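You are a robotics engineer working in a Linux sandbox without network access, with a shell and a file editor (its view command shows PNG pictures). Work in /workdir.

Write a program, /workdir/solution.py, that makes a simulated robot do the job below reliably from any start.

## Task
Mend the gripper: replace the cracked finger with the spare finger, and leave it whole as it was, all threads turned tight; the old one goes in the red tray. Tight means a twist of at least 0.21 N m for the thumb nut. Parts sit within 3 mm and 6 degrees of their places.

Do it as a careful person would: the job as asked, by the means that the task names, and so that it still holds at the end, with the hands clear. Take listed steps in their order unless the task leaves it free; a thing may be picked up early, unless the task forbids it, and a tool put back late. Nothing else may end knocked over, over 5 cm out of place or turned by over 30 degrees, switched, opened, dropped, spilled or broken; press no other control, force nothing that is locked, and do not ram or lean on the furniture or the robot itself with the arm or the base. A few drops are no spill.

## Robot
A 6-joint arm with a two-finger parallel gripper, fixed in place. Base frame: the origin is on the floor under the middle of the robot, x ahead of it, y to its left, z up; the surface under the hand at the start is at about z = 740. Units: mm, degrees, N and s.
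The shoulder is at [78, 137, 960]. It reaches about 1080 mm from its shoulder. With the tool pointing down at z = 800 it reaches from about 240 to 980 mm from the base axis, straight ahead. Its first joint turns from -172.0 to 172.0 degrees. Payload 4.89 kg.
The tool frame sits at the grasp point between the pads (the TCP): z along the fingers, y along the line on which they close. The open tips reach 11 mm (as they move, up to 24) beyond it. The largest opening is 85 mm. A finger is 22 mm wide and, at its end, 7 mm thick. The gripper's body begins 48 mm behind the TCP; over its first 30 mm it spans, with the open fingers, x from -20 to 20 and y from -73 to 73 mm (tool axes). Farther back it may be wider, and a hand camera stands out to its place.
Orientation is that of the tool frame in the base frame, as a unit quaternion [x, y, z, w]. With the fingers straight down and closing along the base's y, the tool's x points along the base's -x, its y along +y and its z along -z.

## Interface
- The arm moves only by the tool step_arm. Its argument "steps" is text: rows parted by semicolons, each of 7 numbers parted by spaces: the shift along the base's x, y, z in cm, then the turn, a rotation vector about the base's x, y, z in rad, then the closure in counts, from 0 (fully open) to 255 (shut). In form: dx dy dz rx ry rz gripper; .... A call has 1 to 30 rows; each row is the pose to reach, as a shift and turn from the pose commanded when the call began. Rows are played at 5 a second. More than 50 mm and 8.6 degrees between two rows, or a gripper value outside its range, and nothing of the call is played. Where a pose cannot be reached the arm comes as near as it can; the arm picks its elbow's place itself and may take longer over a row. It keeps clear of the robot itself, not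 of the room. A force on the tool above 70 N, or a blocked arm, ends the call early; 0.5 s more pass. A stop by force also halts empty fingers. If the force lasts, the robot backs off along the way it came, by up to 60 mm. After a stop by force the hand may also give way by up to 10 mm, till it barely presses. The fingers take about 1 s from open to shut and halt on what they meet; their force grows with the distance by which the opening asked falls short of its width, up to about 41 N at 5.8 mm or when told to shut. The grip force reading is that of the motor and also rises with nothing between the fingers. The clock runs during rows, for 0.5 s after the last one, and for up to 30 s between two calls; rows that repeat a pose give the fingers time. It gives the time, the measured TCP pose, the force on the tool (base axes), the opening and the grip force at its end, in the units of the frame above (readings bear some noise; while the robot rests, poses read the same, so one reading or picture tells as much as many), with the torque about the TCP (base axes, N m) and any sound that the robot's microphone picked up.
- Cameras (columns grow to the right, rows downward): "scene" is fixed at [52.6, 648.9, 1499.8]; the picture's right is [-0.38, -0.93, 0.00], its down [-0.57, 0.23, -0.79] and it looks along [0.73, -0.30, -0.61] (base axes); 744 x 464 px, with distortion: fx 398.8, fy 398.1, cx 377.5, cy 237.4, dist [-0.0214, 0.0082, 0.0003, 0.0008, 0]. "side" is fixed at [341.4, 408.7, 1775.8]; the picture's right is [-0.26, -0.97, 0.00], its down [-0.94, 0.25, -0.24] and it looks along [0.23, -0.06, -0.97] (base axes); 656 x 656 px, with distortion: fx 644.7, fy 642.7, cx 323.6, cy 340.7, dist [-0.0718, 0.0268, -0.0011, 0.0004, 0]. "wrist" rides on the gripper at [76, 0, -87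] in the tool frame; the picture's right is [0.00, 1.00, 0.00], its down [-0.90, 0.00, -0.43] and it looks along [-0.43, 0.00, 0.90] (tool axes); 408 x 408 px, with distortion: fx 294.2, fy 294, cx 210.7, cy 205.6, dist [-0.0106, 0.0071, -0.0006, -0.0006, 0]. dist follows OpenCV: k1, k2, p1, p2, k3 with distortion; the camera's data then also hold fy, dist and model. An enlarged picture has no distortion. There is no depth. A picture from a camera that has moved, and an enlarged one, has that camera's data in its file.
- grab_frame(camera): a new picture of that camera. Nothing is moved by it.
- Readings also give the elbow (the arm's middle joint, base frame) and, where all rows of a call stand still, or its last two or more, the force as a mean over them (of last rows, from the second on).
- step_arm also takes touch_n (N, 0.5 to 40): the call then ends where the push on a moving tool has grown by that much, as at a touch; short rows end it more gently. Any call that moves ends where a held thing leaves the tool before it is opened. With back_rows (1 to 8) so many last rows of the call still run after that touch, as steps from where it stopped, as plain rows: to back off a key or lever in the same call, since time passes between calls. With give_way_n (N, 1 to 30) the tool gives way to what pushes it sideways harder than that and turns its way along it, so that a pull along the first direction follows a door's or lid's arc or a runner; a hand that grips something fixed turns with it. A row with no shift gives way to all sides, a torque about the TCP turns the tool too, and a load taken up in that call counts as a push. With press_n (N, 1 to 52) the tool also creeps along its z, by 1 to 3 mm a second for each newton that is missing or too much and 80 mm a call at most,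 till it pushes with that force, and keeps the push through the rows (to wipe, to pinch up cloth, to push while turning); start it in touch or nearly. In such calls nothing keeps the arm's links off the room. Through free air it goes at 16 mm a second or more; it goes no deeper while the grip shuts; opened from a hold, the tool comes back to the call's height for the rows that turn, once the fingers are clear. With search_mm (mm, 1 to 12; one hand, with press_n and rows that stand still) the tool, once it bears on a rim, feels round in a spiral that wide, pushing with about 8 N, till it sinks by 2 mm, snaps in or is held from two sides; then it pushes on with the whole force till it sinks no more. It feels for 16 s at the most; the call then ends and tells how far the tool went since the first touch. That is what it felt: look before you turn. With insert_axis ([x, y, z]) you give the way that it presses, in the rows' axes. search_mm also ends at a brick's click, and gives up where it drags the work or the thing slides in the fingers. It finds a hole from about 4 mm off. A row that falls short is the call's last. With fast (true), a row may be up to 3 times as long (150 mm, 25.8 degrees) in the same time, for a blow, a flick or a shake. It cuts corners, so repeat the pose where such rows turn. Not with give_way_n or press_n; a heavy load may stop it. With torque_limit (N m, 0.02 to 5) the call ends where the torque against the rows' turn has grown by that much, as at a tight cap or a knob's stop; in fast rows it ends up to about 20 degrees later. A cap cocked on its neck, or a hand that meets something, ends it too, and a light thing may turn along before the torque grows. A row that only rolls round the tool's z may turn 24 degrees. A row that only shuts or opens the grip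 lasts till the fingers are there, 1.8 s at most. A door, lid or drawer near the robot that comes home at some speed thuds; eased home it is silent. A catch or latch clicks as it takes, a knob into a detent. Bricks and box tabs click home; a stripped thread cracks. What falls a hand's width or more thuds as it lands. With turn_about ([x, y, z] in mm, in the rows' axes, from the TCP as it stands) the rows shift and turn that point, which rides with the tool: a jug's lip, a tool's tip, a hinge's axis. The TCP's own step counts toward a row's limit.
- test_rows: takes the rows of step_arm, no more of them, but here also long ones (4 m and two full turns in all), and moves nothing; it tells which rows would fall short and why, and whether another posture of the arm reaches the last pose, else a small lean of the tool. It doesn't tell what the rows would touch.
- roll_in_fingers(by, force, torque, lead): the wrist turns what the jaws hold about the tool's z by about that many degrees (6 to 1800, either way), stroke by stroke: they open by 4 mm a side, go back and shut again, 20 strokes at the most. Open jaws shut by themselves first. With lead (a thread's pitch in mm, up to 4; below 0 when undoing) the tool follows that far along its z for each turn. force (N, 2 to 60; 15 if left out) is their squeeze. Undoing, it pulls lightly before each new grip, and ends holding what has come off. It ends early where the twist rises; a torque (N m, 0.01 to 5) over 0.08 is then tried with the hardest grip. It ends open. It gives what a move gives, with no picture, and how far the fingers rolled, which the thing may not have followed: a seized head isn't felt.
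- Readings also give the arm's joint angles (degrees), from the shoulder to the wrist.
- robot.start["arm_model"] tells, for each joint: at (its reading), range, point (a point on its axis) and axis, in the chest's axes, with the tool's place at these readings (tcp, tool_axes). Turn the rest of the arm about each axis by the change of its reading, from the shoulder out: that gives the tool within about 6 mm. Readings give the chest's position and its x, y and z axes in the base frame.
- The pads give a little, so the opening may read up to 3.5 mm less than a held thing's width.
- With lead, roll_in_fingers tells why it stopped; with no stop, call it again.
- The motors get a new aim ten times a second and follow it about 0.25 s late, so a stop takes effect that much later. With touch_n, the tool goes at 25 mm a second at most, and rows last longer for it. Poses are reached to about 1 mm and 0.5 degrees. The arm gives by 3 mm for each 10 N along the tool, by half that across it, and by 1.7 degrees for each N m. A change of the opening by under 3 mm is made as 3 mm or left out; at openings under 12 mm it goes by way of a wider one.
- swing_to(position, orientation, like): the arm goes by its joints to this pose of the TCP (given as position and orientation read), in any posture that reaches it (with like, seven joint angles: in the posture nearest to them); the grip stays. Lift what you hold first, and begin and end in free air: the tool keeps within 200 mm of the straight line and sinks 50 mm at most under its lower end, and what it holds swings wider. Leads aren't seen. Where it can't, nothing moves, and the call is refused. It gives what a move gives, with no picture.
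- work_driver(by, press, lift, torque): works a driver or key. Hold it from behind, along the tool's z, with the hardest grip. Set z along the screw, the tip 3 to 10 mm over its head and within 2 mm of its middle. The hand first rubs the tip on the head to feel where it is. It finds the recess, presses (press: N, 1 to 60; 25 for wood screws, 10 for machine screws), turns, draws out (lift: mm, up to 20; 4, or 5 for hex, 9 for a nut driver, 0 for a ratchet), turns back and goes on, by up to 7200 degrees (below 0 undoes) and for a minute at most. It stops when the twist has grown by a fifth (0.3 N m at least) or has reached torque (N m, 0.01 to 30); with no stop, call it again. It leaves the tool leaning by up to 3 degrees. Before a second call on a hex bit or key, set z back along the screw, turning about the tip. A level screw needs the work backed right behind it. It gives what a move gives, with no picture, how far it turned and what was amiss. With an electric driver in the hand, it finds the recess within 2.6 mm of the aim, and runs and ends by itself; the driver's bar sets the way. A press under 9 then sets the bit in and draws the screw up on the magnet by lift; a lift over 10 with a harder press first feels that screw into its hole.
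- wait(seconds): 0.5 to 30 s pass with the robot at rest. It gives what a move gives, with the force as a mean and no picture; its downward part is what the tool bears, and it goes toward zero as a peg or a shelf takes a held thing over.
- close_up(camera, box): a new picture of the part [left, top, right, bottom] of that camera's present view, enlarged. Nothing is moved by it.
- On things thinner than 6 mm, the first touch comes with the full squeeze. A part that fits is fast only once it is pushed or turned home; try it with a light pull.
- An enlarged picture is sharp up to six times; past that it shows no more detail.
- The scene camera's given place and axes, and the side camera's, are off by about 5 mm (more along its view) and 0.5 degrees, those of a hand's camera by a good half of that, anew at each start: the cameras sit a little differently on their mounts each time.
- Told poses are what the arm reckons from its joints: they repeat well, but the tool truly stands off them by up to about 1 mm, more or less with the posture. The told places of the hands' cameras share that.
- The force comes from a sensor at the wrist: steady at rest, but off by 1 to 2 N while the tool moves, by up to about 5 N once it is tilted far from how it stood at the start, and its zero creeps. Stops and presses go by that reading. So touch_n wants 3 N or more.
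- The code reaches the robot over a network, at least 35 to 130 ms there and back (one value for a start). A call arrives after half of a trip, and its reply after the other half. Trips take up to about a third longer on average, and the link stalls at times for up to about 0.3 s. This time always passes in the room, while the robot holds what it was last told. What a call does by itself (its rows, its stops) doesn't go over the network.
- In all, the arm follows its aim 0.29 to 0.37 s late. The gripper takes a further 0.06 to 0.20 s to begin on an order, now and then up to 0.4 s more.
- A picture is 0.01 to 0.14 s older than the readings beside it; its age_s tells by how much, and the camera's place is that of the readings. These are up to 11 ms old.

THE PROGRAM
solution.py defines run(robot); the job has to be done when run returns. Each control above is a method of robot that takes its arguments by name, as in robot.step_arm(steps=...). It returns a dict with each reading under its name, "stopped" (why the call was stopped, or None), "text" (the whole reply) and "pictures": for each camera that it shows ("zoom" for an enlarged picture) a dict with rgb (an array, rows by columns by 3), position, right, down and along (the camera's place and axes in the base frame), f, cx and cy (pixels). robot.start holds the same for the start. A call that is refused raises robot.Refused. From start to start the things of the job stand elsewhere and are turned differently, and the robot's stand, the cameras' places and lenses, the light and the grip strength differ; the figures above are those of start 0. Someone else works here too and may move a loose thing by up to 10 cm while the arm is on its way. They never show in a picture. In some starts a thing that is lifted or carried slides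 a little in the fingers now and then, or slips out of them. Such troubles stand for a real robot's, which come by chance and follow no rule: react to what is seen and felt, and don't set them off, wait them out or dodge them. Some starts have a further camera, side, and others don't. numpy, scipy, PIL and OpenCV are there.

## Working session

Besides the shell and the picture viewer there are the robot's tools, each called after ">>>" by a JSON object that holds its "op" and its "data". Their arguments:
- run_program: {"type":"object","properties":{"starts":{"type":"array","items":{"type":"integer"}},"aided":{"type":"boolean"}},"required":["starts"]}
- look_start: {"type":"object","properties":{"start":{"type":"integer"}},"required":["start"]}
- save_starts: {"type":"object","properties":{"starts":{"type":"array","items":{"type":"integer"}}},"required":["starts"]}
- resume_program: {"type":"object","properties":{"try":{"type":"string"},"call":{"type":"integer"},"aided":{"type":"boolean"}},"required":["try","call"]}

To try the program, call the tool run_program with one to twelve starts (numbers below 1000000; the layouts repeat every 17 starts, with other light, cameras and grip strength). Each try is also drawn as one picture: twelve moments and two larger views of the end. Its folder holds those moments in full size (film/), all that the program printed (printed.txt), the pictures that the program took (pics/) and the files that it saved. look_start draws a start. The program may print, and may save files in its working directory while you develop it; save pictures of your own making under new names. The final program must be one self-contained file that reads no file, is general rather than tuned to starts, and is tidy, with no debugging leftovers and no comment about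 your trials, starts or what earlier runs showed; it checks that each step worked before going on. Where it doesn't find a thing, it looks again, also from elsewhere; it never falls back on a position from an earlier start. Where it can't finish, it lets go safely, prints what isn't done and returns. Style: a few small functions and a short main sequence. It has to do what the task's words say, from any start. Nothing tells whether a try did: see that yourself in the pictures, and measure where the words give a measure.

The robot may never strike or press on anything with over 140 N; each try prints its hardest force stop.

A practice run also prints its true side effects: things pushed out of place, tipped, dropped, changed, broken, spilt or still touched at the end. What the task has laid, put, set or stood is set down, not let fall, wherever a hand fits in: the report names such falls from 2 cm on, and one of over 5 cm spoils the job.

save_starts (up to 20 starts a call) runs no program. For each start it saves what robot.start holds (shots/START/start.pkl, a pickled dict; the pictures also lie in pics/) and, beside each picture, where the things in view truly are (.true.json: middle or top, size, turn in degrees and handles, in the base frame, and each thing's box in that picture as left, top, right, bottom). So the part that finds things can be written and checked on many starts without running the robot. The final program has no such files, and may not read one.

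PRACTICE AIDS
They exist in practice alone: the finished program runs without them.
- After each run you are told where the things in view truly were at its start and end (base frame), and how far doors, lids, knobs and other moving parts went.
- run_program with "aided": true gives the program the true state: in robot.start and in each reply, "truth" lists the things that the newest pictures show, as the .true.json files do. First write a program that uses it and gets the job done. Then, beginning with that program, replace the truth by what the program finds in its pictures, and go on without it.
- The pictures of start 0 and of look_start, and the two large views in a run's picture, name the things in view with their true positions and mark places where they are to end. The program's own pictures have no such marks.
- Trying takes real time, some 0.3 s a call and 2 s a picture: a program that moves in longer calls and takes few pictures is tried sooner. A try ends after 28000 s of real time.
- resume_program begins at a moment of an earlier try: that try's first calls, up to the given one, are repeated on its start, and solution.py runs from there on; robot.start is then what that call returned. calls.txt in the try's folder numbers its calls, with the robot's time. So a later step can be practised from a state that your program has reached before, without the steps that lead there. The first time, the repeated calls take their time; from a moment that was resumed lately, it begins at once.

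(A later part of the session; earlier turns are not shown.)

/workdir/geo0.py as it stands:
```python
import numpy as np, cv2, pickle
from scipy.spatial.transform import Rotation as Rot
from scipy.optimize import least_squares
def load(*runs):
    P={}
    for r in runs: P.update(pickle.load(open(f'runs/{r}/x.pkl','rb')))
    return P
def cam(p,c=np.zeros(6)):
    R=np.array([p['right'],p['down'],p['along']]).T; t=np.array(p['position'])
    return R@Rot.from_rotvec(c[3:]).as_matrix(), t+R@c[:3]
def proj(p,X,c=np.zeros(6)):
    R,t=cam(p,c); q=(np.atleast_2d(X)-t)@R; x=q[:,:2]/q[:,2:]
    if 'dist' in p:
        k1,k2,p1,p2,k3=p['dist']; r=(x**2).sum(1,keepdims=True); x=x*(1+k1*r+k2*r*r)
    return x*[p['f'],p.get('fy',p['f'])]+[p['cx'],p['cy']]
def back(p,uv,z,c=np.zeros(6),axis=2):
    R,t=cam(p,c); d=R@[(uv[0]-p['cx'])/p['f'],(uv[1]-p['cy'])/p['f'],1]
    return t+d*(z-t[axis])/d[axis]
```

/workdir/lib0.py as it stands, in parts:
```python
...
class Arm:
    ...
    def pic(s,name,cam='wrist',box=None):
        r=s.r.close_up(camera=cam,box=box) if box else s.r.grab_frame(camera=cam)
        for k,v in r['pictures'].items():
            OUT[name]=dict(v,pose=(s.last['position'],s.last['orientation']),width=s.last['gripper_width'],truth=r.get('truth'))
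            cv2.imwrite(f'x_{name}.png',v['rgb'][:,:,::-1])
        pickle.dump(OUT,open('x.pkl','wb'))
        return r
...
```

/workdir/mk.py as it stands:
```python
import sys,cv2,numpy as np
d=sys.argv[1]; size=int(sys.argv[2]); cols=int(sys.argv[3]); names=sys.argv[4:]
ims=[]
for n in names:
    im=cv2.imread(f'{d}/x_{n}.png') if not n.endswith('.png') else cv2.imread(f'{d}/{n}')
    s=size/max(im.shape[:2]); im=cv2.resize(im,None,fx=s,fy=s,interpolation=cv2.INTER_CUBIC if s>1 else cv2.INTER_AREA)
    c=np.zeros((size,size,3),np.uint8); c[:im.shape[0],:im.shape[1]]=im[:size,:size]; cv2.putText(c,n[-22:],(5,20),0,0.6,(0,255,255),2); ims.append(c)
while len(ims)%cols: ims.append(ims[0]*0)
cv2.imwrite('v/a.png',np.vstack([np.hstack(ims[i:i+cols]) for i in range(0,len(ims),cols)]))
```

View /workdir/v/a.png

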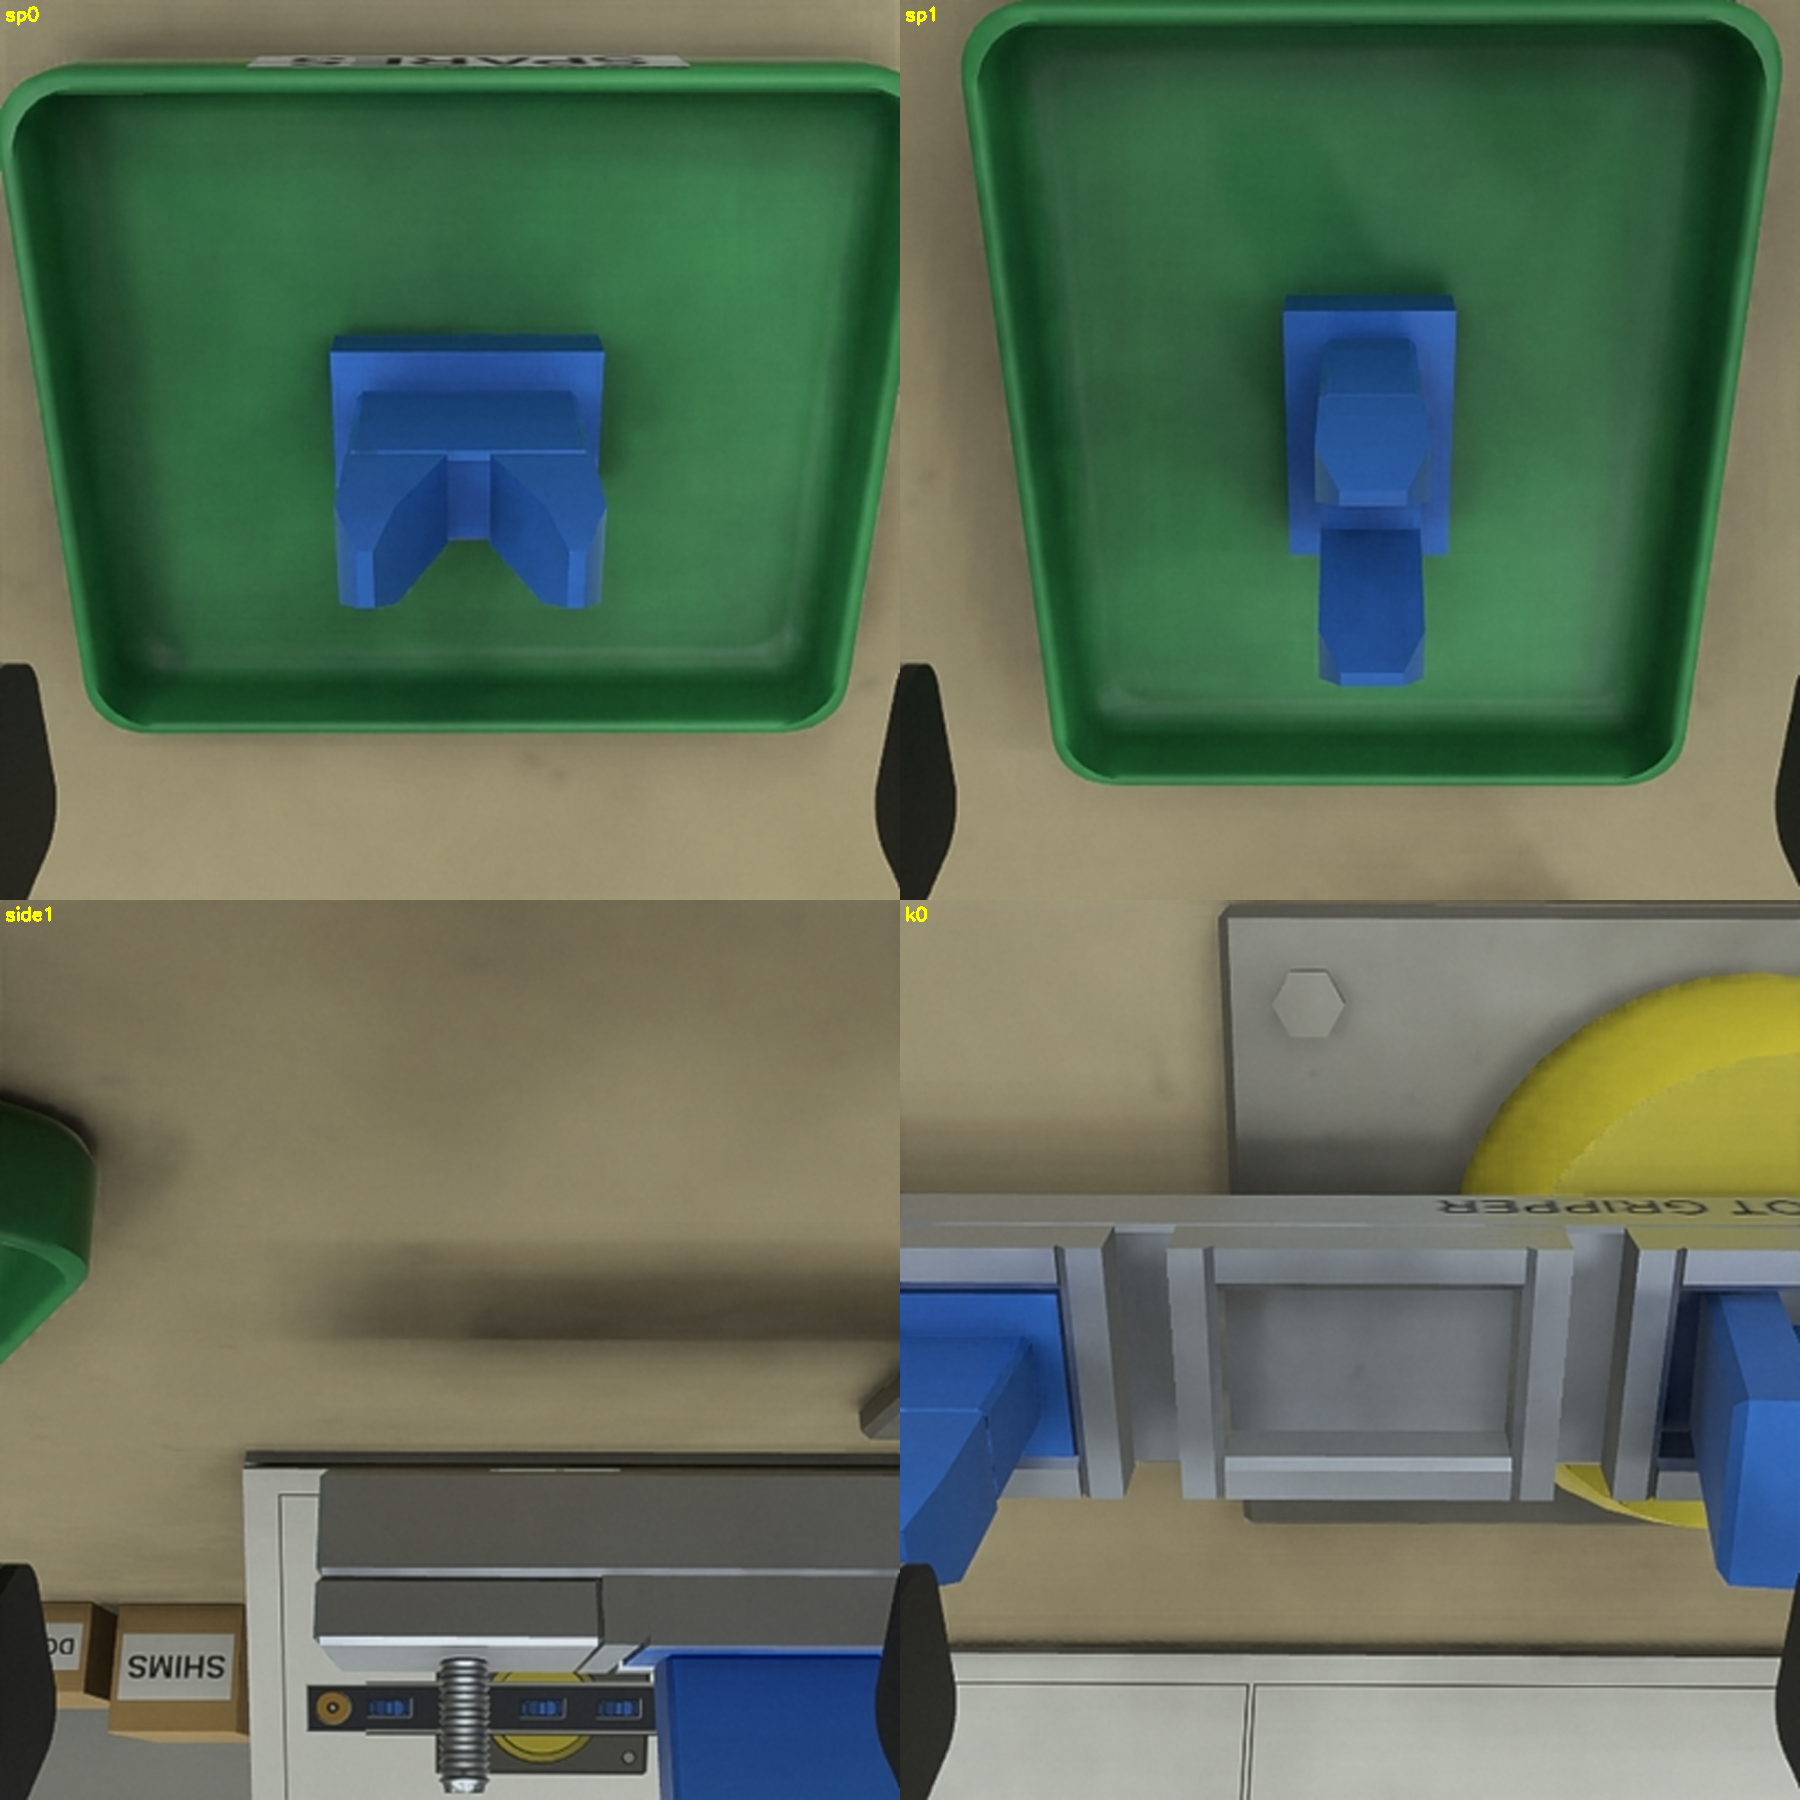

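```bash
cd /workdir; cat > vis.py <<'E'
import numpy as np, cv2
from itertools import product
from scipy.spatial import ConvexHull
from scipy.spatial.transform import Rotation as Rot

def frame(p=(0,0,0), turn=(0,0,0)):
    T=np.eye(4); T[:3,:3]=Rot.from_rotvec(turn,degrees=True).as_matrix(); T[:3,3]=p; return T
def apply(T,P): return np.asarray(P,float)@T[:3,:3].T+T[:3,3]
inv=np.linalg.inv
def unit(v): return v/np.maximum(np.linalg.norm(v,axis=-1,keepdims=True),1e-9)
def box(x,y,z): return np.array(list(product(x,y,z)),float)
def disc(r,zs,n=32):
    a=np.arange(n)*2*np.pi/n
    return np.array([(r*np.cos(t),r*np.sin(t),z) for t in a for z in zs])
class Shape:
    def __init__(s,solids,marks=(),spacing=1.5):
        s.planes=[]; rows=[]
        for v in solids:
            h=ConvexHull(v); s.planes.append(np.unique(h.equations.round(6),axis=0))
            for i,(tri,nb) in enumerate(zip(h.simplices,h.neighbors)):
                for k,j in enumerate(nb):
                    n1,n2=h.equations[i,:3],h.equations[j,:3]
                    if j>i and n1@n2<0.9999:
                        a,b=v[np.delete(tri,k)]; n=max(1,round(np.linalg.norm(b-a)/spacing))
                        rows+=[(a+(b-a)*(m+.5)/n,unit(b-a),n1,n2) for m in range(n)]
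        s.points,s.along,s.n1,s.n2=np.array(rows).transpose(1,0,2)
        s.marks=marks
    def hides(s,eye,P,limit=np.inf):
        hit=np.zeros(len(P),bool)
        for pl in s.planes:
            den=(P-eye)@pl[:,:3].T
            t=-(pl[:,:3]@eye+pl[:,3])/np.where(abs(den)<1e-9,1e-9,den)
            enter=np.where(den<0,t,0).max(1); leave=np.where(den>=0,t,np.inf).min(1)
            hit|=enter<np.minimum(leave,limit)
        return hit
    def outline(s,eye):
        v=s.points-eye
        rim=(np.sum(v*s.n1,1)>0)!=(np.sum(v*s.n2,1)>0)
        P=s.points[rim]; out=unit(np.cross(s.along[rim],v[rim]))
        out*=np.sign(np.sum(out*(s.n1+s.n2)[rim],1))[:,None]
        free=~s.hides(eye,P+0.3*out)
        return P[free],out[free]
def camera(pic):
    T=np.eye(4); T[:3]=np.array([pic['right'],pic['down'],pic['along'],pic['position']]).T; return T
def pixels(pic,Q):
    x=Q[...,:2]/np.maximum(Q[...,2:],1)
    k1,k2=pic.get('dist',(0,0))[:2]; r=np.minimum((x*x).sum(-1,keepdims=True),2)
    return x*(1+k1*r+k2*r*r)*[pic['f'],pic.get('fy',pic['f'])]+[pic['cx'],pic['cy']]
def sample(im,uv):
    return cv2.remap(im,uv.astype(np.float32),None,cv2.INTER_LINEAR,borderMode=cv2.BORDER_REPLICATE)
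def match(pic,img,Q,O,reach):
    uv=pixels(pic,Q); n=unit(pixels(pic,Q+0.1*O)-uv)
    s=np.arange(-reach-2,reach+3)
    line=sample(img,uv[:,None]+n[:,None]*s[None,:,None])
    g=np.linalg.norm(line[:,2:]-line[:,:-2],axis=2)
    k=g[:,1:-1].argmax(1)+1; i=np.arange(len(k))
    a,b,c=g[i,k-1],g[i,k],g[i,k+1]
    off=s[k+1]+np.clip(0.5*(a-c)/np.minimum(a-2*b+c,-1e-6),-1,1)
    h,w=img.shape[:2]
    ok=(uv>3).all(1)&(uv<[w-4,h-4]).all(1)&(b>12)&(b>=a)&(b>=c)
    return uv+n*off[:,None],n,ok,uv
E
cat > g2.py <<'E'
from vis import *
import pickle,sys
from geo0 import load
from scipy.optimize import least_squares
P=load('002_start0','006_start0','007_start0')
def finger(q):
    fh,bl,bw,ch,cl,cw,vin,vtop,vz=q
    S=[box((-21,21),(-13,13),(0,fh)),box((-bl,bl),(-bw,bw),(fh,vz))]
    for s in (-1,1):
        m=vin+(vtop-vin)*(ch-vz)/(56-vz)
        S.append(np.vstack([box((s*vin,s*bl),(-bw,bw),(vz,)),box((s*m,s*bl),(-bw,bw),(ch,)),box((s*vtop,s*cl),(-cw,cw),(56,))]))
    return S
def nut(q): return [disc(q[0],(q[1],18))]
def plate(q):
    hw,th,wl,ww,hole,rl,rin=q
    S=[]
    xs=[(-178,hole,hole)]+[(x,wl,ww) for x in (-130,-65,0,65,130)]+[(178,hole,hole)]
    left=-200
    for x,a,b in xs:
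        S.append(box((left,x-a),(-hw,hw),(0,th)))
        for s in (-1,1): S.append(box((x-a,x+a),(s*b,s*hw),(0,th)))
        left=x+a
    S.append(box((left,200),(-hw,hw),(0,th)))
    for s in (-1,1): S.append(box((-rl,rl),(s*rin,s*24),(0,14)))
    return S
def F(x,y,z,yaw): return frame((x,y,z),(0,0,yaw))
items=[ # name, model, pose, pics, free
 ('spare',finger,F(589,42,744,-125),['sp0','sp1','dz_zoom']),
 ('f220',finger,F(640,220,792,-90),['s0','r0']),
 ('nutA',nut,F(640,172,806,0),['bz_zoom','cz_zoom']),
 ('plate',plate,F(441,351,740,-90),['pl_mid','pl_end','pl_end0','p4']),
 ('plate0',plate,F(640,350,802,-90),['bz_zoom','p0','n4z']),
]
Q0={finger:[8,18,7,48,15.5,4.5,3,12,36],nut:[14.85,6],plate:[21,4,19,8,5,150,21]}
sl={};x0=[0]*6
for m in Q0: sl[m]=slice(len(x0),len(x0)+len(Q0[m])); x0+=Q0[m]
for it in items: sl[it[0]]=slice(len(x0),len(x0)+3); x0+=[0,0,0]
x=np.array(x0,float); x0=x.copy()
def pose(it,x):
    d=x[sl[it[0]]]; return it[2]@frame((d[0],d[1],0),(0,0,d[2]))
def camof(p,x): return camera(p)@frame(x[:3],x[3:6])
def bary(m,q,Pts):
    # derivative of edge points wrt shape params by nearest-edge interpolation
    V=np.vstack(m(q)); Vs=m(q); idx=[];o=0;E=[]
    for v in Vs:
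        for i in range(len(v)):
            for j in range(i): E.append((o+i,o+j))
        o+=len(v)
    E=np.array(E); A=V[E[:,0]];B=V[E[:,1]]; d=B-A; L=np.maximum((d*d).sum(1),1e-9)
    t=np.clip(((Pts[:,None]-A)*d).sum(2)/L,0,1); dist=np.linalg.norm(Pts[:,None]-A-t[...,None]*d,axis=2)+1e-6*np.sqrt(L)
    k=dist.argmin(1); return E[k],t[np.arange(len(k)),k]
for reach in (14,10,7,5,4,3,3,2,2):
    obs=[]
    for it in items:
        sh=Shape(it[1](x[sl[it[1]]]),spacing=1.5 if it[1]!=plate else 3)
        for n in it[3]:
            p=P[n]; T=inv(camof(p,x))@pose(it,x); pts,out=sh.outline(inv(T)[:3,3])
            if it[0]=='plate0':
                keep=abs(pts[:,0])>158 
                keep&=~((abs(abs(pts[:,0])-178)<7)&(abs(pts[:,1])<7))
                pts,out=pts[keep],out[keep]
            if it[0]=='f220': keep=pts[:,2]>25; pts,out=pts[keep],out[keep]
            img=cv2.GaussianBlur(p['rgb'].astype(np.float32),(0,0),0.7)
            tg,nn,ok,uv=match(p,img,apply(T,pts),out@T[:3,:3].T,reach)
            ok&=apply(T,pts)[:,2]>30
            e,t=bary(it[1],x[sl[it[1]]],pts[ok]); obs.append((it,p,e,t,tg[ok],nn[ok],n,uv))
    def res(x):
        r=[]
        for it,p,e,t,tg,nn,_,_ in obs:
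            V=np.vstack(it[1](x[sl[it[1]]])); pts=V[e[:,0]]*(1-t[:,None])+V[e[:,1]]*t[:,None]
            r.append(((pixels(p,apply(inv(camof(p,x))@pose(it,x),pts))-tg)*nn).sum(1))
        return np.concatenate(r+[(x-x0)*0.15])
    x=least_squares(res,x,loss='cauchy',f_scale=max(0.5,reach/5),max_nfev=15).x
np.set_printoptions(precision=2,suppress=True)
print('cam',x[:6]); [print(getattr(k,'__name__',k),x[v]) for k,v in sl.items()]
print(np.median(abs(res(x))))
ims={}
for it,p,e,t,tg,nn,n,uv in obs:
    im=ims.setdefault(n,cv2.resize(p['rgb'][:,:,::-1],(816,816),interpolation=cv2.INTER_CUBIC))
    for u in uv:
        if abs(u).max()<2000: cv2.circle(im,tuple(((u*2+0.5)*8).astype(int)),8,(0,0,255),-1,cv2.LINE_AA,3)
for n,im in ims.items(): cv2.imwrite(f'v/x_{n}.png',im)
E
python g2.py;  python mk.py v 640 3 sp0 dz_zoom cz_zoom pl_end0 p4 p0
```

```text
cam [-1.44  0.25 -0.68  0.07  0.08  0.03]
finger [ 9.67 16.97  6.95 49.91 13.6   3.88  2.48 12.01 32.86]
nut [14.72  5.38]
plate [ 20.99   3.51  18.32   8.44   4.68 149.21  23.82]
spare [-0.95 -1.41  0.02]
f220 [-0.85 -1.21  0.35]
nutA [-1.04  0.58  4.38]
plate [-0.3  -1.04 -0.17]
plate0 [-0.56 -1.08 -0.04]
0.24549884129821692
```

View /workdir/v/a.png

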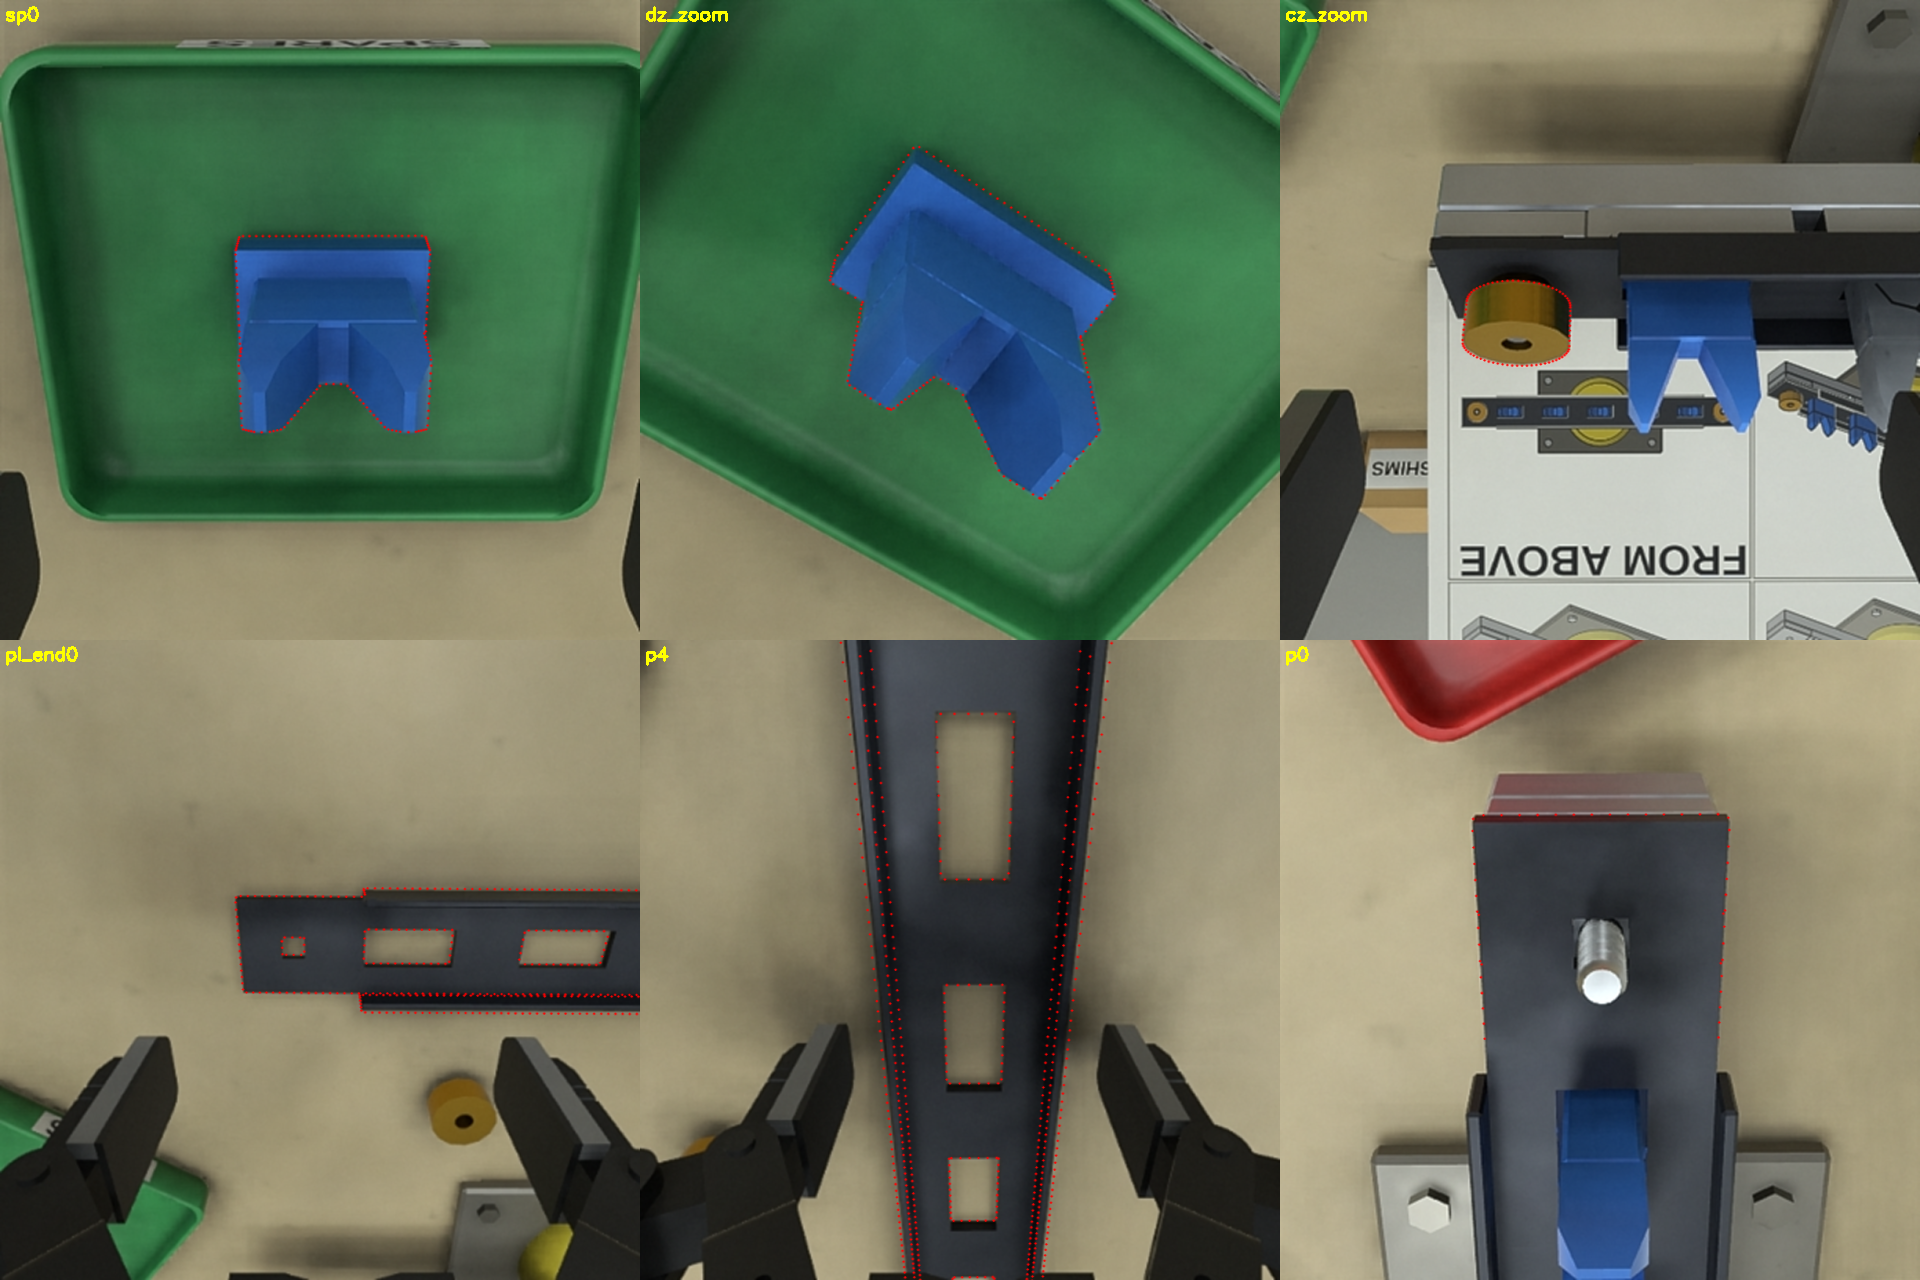

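>>> {"op": "save_starts", "data": {"starts": [17,18,19,20,21,22,23,24,25,26,27,28,29,30,31,32,33,1005,1008,1018]}}

```text
shots/17: start.pkl, pics/000_scene.true.json, pics/000_wrist.true.json, pics/000_side.true.json
shots/18: start.pkl, pics/000_scene.true.json, pics/000_wrist.true.json, pics/000_side.true.json
shots/19: start.pkl, pics/000_scene.true.json, pics/000_wrist.true.json, pics/000_side.true.json
shots/20: start.pkl, pics/000_scene.true.json, pics/000_wrist.true.json, pics/000_side.true.json
shots/21: start.pkl, pics/000_scene.true.json, pics/000_wrist.true.json, pics/000_side.true.json
shots/22: start.pkl, pics/000_scene.true.json, pics/000_wrist.true.json, pics/000_side.true.json
shots/23: start.pkl, pics/000_scene.true.json, pics/000_wrist.true.json, pics/000_side.true.json
shots/24: start.pkl, pics/000_scene.true.json, pics/000_wrist.true.json, pics/000_side.true.json
shots/25: start.pkl, pics/000_scene.true.json, pics/000_wrist.true.json, pics/000_side.true.json
shots/26: start.pkl, pics/000_scene.true.json, pics/000_wrist.true.json, pics/000_side.true.json
shots/27: start.pkl, pics/000_scene.true.json, pics/000_wrist.true.json, pics/000_side.true.json
shots/28: start.pkl, pics/000_scene.true.json, pics/000_wrist.true.json, pics/000_side.true.json
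shots/29: start.pkl, pics/000_scene.true.json, pics/000_wrist.true.json, pics/000_side.true.json
shots/30: start.pkl, pics/000_scene.true.json, pics/000_wrist.true.json, pics/000_side.true.json
shots/31: start.pkl, pics/000_scene.true.json, pics/000_wrist.true.json, pics/000_side.true.json
shots/32: start.pkl, pics/000_scene.true.json, pics/000_wrist.true.json, pics/000_side.true.json
shots/33: start.pkl, pics/000_scene.true.json, pics/000_wrist.true.json, pics/000_side.true.json
shots/1005: start.pkl, pics/000_scene.true.json, pics/000_wrist.true.json, pics/000_side.true.json
shots/1008: start.pkl, pics/000_scene.true.json, pics/000_wrist.true.json, pics/000_side.true.json
shots/1018: start.pkl, pics/000_scene.true.json, pics/000_wrist.true.json, pics/000_side.true.json
```

>>> {"op": "save_starts", "data": {"starts": [5000,5001,5002,5003,5004,5005,5006,5007,5008,5009,5010,5011,5012,5013,5014,5015,5016,900001,900002,900003]}}

```text
shots/5000: start.pkl, pics/000_scene.true.json, pics/000_wrist.true.json, pics/000_side.true.json
shots/5001: start.pkl, pics/000_scene.true.json, pics/000_wrist.true.json, pics/000_side.true.json
shots/5002: start.pkl, pics/000_scene.true.json, pics/000_wrist.true.json, pics/000_side.true.json
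shots/5003: start.pkl, pics/000_scene.true.json, pics/000_wrist.true.json, pics/000_side.true.json
shots/5004: start.pkl, pics/000_scene.true.json, pics/000_wrist.true.json, pics/000_side.true.json
shots/5005: start.pkl, pics/000_scene.true.json, pics/000_wrist.true.json, pics/000_side.true.json
shots/5006: start.pkl, pics/000_scene.true.json, pics/000_wrist.true.json, pics/000_side.true.json
shots/5007: start.pkl, pics/000_scene.true.json, pics/000_wrist.true.json, pics/000_side.true.json
shots/5008: start.pkl, pics/000_scene.true.json, pics/000_wrist.true.json, pics/000_side.true.json
shots/5009: start.pkl, pics/000_scene.true.json, pics/000_wrist.true.json, pics/000_side.true.json
shots/5010: start.pkl, pics/000_scene.true.json, pics/000_wrist.true.json, pics/000_side.true.json
shots/5011: start.pkl, pics/000_scene.true.json, pics/000_wrist.true.json, pics/000_side.true.json
shots/5012: start.pkl, pics/000_scene.true.json, pics/000_wrist.true.json, pics/000_side.true.json
shots/5013: start.pkl, pics/000_scene.true.json, pics/000_wrist.true.json, pics/000_side.true.json
shots/5014: start.pkl, pics/000_scene.true.json, pics/000_wrist.true.json, pics/000_side.true.json
shots/5015: start.pkl, pics/000_scene.true.json, pics/000_wrist.true.json, pics/000_side.true.json
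shots/5016: start.pkl, pics/000_scene.true.json, pics/000_wrist.true.json, pics/000_side.true.json
shots/900001: start.pkl, pics/000_scene.true.json, pics/000_wrist.true.json, pics/000_side.true.json
shots/900002: start.pkl, pics/000_scene.true.json, pics/000_wrist.true.json, pics/000_side.true.json
shots/900003: start.pkl, pics/000_scene.true.json, pics/000_wrist.true.json, pics/000_side.true.json
```

```bash
cd /workdir; cat > ana1.py <<'E'
import pickle, json, numpy as np, os
for s in sorted(map(int,os.listdir('shots')),key=lambda s:(s%17,s)):
    st=pickle.load(open(f'shots/{s}/start.pkl','rb'))
    T={}
    for c in st['pictures']:
        for t in json.load(open(f'shots/{s}/pics/000_{c}.true.json'))['things']:
            T[t['name']]=[int(v) for v in t.get('centre',t.get('top'))]+[int(t['yaw'])]
    print(s%17,s,[int(v) for v in st['position']],''.join(k[1] for k in st['pictures']),[int(v) for v in st['pictures']['scene']['position']],*[T.get(k) for k in ('keeper plate','cracked finger','spare finger','red tray','leaflet')],int(st['chest position'][2]))
E
python ana1.py | tr -d ','
```

```text
0 0 [571 69 1116] cri [52 648 1499] [640 350 809 -90] [640 285 820 -90] [589 42 772 -125] [636 627 744 -152] None 959
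0 17 [586 -112 1035] cri [52 498 1499] [640 350 809 -90] [640 285 820 -90] [589 42 772 -125] [636 627 744 -152] None 959
0 5015 [249 506 1055] cri [400 648 1338] [640 350 809 -90] [640 285 820 -90] [589 42 772 -125] [636 627 744 -152] None 959
1 1 [525 194 1069] cri [222 -648 1500] [740 -50 809 -90] [740 -115 820 -90] [781 -385 772 -78] [716 159 750 146] None 960
1 18 [371 323 1068] cri [221 -497 1340] [740 -50 809 -90] [740 -115 820 -90] [781 -385 772 -78] [716 159 744 146] None 959
1 5016 [518 -348 1036] cri [52 648 1340] [740 -50 809 -90] [740 -115 820 -90] [781 -385 772 -78] [716 159 744 146] None 960
2 2 [547 99 1122] cri [222 -648 1340] [640 300 809 -90] [640 235 820 -90] [538 41 772 -111] [672 547 744 -106] None 960
2 19 [566 59 1051] cri [51 647 1499] [640 300 809 -90] [640 235 820 -90] [538 41 772 -111] [672 547 744 -106] None 960
2 1005 [442 -87 1073] cri [221 498 1339] [640 300 809 -90] [640 235 820 -90] [538 41 772 -111] [672 547 744 -106] None 959
2 5000 [586 -167 1079] cri [222 499 1499] [640 300 809 -90] [640 235 820 -90] [538 41 772 -111] [672 547 744 -106] None 959
3 3 [405 344 1081] cri [53 650 1500] [640 450 809 -90] [640 385 820 -90] [569 235 772 -98] [610 722 744 87] None 960
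3 20 [558 44 1068] cri [222 648 1339] [640 450 809 -90] [640 385 820 -90] [569 235 772 -98] [610 722 744 87] None 960
3 5001 [579 268 1057] cri [220 648 1498] [640 450 809 -90] [640 385 820 -90] [569 235 772 -98] [610 722 744 87] [857 457 873 -96] 959
4 4 [116 460 1064] cri [400 499 1498] [640 350 809 -90] [640 285 820 -90] [750 72 772 -123] [545 543 744 94] None 960
4 21 [550 103 1062] cri [222 499 1499] [640 350 809 -90] [640 285 820 -90] [750 72 772 -123] [545 543 744 94] None 960
4 5002 [238 446 1045] cri [400 500 1498] [640 350 809 -90] [640 285 820 -90] [750 72 772 -123] [545 543 750 94] None 960
4 900001 [407 372 1051] cri [400 499 1498] [640 350 809 -90] [640 285 820 -90] [750 72 772 -123] [545 543 750 94] None 959
5 5 [557 -60 1117] cri [220 -496 1340] [740 400 809 -90] [740 335 820 -90] [666 113 772 -85] [765 635 744 156] None 960
5 22 [407 431 1104] cri [52 -648 1500] [740 400 809 -90] [740 335 820 -90] [666 113 772 -85] [765 635 744 156] None 959
5 1008 [548 195 1051] cri [222 648 1339] [740 400 809 -90] [740 335 820 -90] [666 113 772 -85] [765 635 744 156] None 960
5 5003 [525 197 1097] cri [52 497 1340] [740 400 809 -90] [740 335 820 -90] [666 113 772 -85] [765 635 744 156] None 960
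5 900002 [114 427 1124] cri [51 -647 1340] [740 400 809 -90] [740 335 820 -90] [666 113 772 -85] [765 635 744 156] None 960
6 6 [154 409 1033] cri [220 649 1498] [640 400 809 -90] [640 335 820 -90] [539 232 772 -111] [663 656 744 75] None 960
6 23 [232 429 1040] cri [220 647 1339] [640 400 809 -90] [640 335 820 -90] [539 232 772 -111] [663 656 744 75] None 960
6 5004 [118 613 1039] cri [220 649 1338] [640 400 809 -90] [640 335 820 -90] [539 232 772 -111] [663 656 744 75] None 959
6 900003 [547 -82 1034] cri [222 648 1339] [640 400 809 -90] [640 335 820 -90] [539 232 772 -111] [663 656 744 75] None 960
7 7 [465 382 1051] cri [53 650 1340] [690 450 809 -90] [690 385 820 -90] [737 142 772 -119] [587 605 750 -38] None 960
7 24 [213 384 1049] cri [221 649 1499] [690 450 809 -90] [690 385 820 -90] [737 142 772 -119] [587 605 744 -38] None 960
7 5005 [554 -53 1025] cri [222 499 1499] [690 450 809 -90] [690 385 820 -90] [737 142 772 -119] [587 605 744 -38] None 960
8 8 [512 64 1094] cri [52 -648 1340] [700 -558 809 -135] [654 -604 820 -135] [529 -766 772 -109] [847 -406 744 63] None 960
8 25 [566 -43 1028] cri [51 497 1340] [700 -559 809 -135] [654 -605 820 -135] [529 -767 772 -109] [847 -406 744 63] None 960
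8 5006 [265 -413 1056] cri [222 647 1341] [700 -559 809 -135] [654 -605 820 -135] [529 -767 772 -109] [847 -406 744 63] None 959
9 9 [560 -23 1039] cri [222 498 1340] [740 350 809 -90] [740 285 820 -90] [632 45 772 -84] [752 564 744 124] None 960
9 26 [531 97 1098] cri [53 650 1340] [740 350 809 -90] [740 285 820 -90] [632 45 772 -84] [752 564 744 124] None 959
9 5007 [463 257 1103] cri [49 -647 1499] [740 350 809 -90] [740 285 820 -90] [632 45 772 -84] [752 564 744 124] None 959
10 10 [543 138 1057] cri [221 648 1339] [690 300 809 -90] [690 235 820 -90] [665 7 772 -126] [678 525 744 37] [898 239 873 -84] 960
10 27 [558 -47 1112] cri [401 498 1339] [690 300 809 -90] [690 235 820 -90] [665 7 772 -126] [678 525 744 37] None 960
10 5008 [520 207 1031] cri [399 647 1339] [690 300 809 -90] [690 235 820 -90] [665 7 772 -126] [678 525 744 37] [898 239 873 -84] 960
11 11 [624 128 1031] cri [222 649 1339] [640 250 809 -90] [640 185 820 -90] [770 -58 772 -61] [602 467 750 67] [858 322 873 -91] 960
11 28 [576 -44 1123] cri [402 499 1339] [640 250 809 -90] [640 185 820 -90] [770 -58 772 -61] [602 467 744 67] None 959
11 5009 [356 279 1070] cri [51 -497 1341] [640 250 809 -90] [640 185 820 -90] [770 -58 772 -61] [602 467 750 67] None 959
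12 12 [555 -76 1095] cri [222 499 1499] [740 350 809 -90] [740 285 820 -90] [675 125 772 -52] [663 571 744 88] None 959
12 29 [206 418 1059] cri [400 647 1499] [740 350 809 -90] [740 285 820 -90] [675 125 772 -52] [663 571 744 88] None 960
12 5010 [616 140 1048] cri [50 -496 1340] [740 350 809 -90] [740 285 820 -90] [675 125 772 -52] [663 571 744 88] None 959
13 13 [-256 -732 1133] cri [398 -500 1498] [250 -640 809 180] [185 -640 820 180] [48 -515 772 -149] [464 -625 744 144] None 960
13 30 [289 -419 1076] cri [51 -649 1498] [250 -640 809 180] [185 -640 820 180] [48 -515 772 -149] [464 -625 750 144] None 959
13 5011 [409 -442 1119] cri [219 -648 1498] [250 -640 809 180] [185 -640 820 180] [47 -515 772 -149] [464 -625 750 144] None 959
14 14 [268 468 1028] cri [400 500 1498] [640 250 809 -90] [640 185 820 -90] [696 -46 772 -83] [682 509 744 -20] None 960
14 31 [236 392 1040] cri [400 498 1338] [640 250 809 -90] [640 185 820 -90] [696 -46 772 -83] [682 509 744 -20] None 959
14 5012 [364 478 1062] cri [51 -497 1500] [640 250 809 -90] [640 185 820 -90] [696 -46 772 -83] [682 509 744 -20] None 960
15 15 [310 346 1079] cri [49 -497 1499] [640 300 809 -90] [640 235 820 -90] [525 65 772 -88] None None 960
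15 32 [544 -132 1123] cri [51 497 1499] [640 300 809 -90] [640 235 820 -90] [525 65 772 -88] None None 960
15 1018 [558 48 1102] cri [223 648 1340] [640 300 809 -90] [640 235 820 -90] [525 65 772 -88] [674 495 744 31] None 960
15 5013 [539 153 1068] cri [220 647 1339] [640 300 809 -90] [640 235 820 -90] [525 65 772 -88] [674 495 744 31] None 960
16 16 [417 253 1078] cri [52 500 1339] [640 300 809 -90] [640 235 820 -90] [542 35 772 -116] [714 520 744 -96] None 960
16 33 [613 -2 1043] cri [53 649 1340] [640 300 809 -90] [640 235 820 -90] [542 35 772 -116] [714 520 744 -96] None 959
16 5014 [392 502 1057] cri [52 500 1339] [640 300 809 -90] [640 235 820 -90] [542 35 772 -116] [714 520 750 -96] None 959
```

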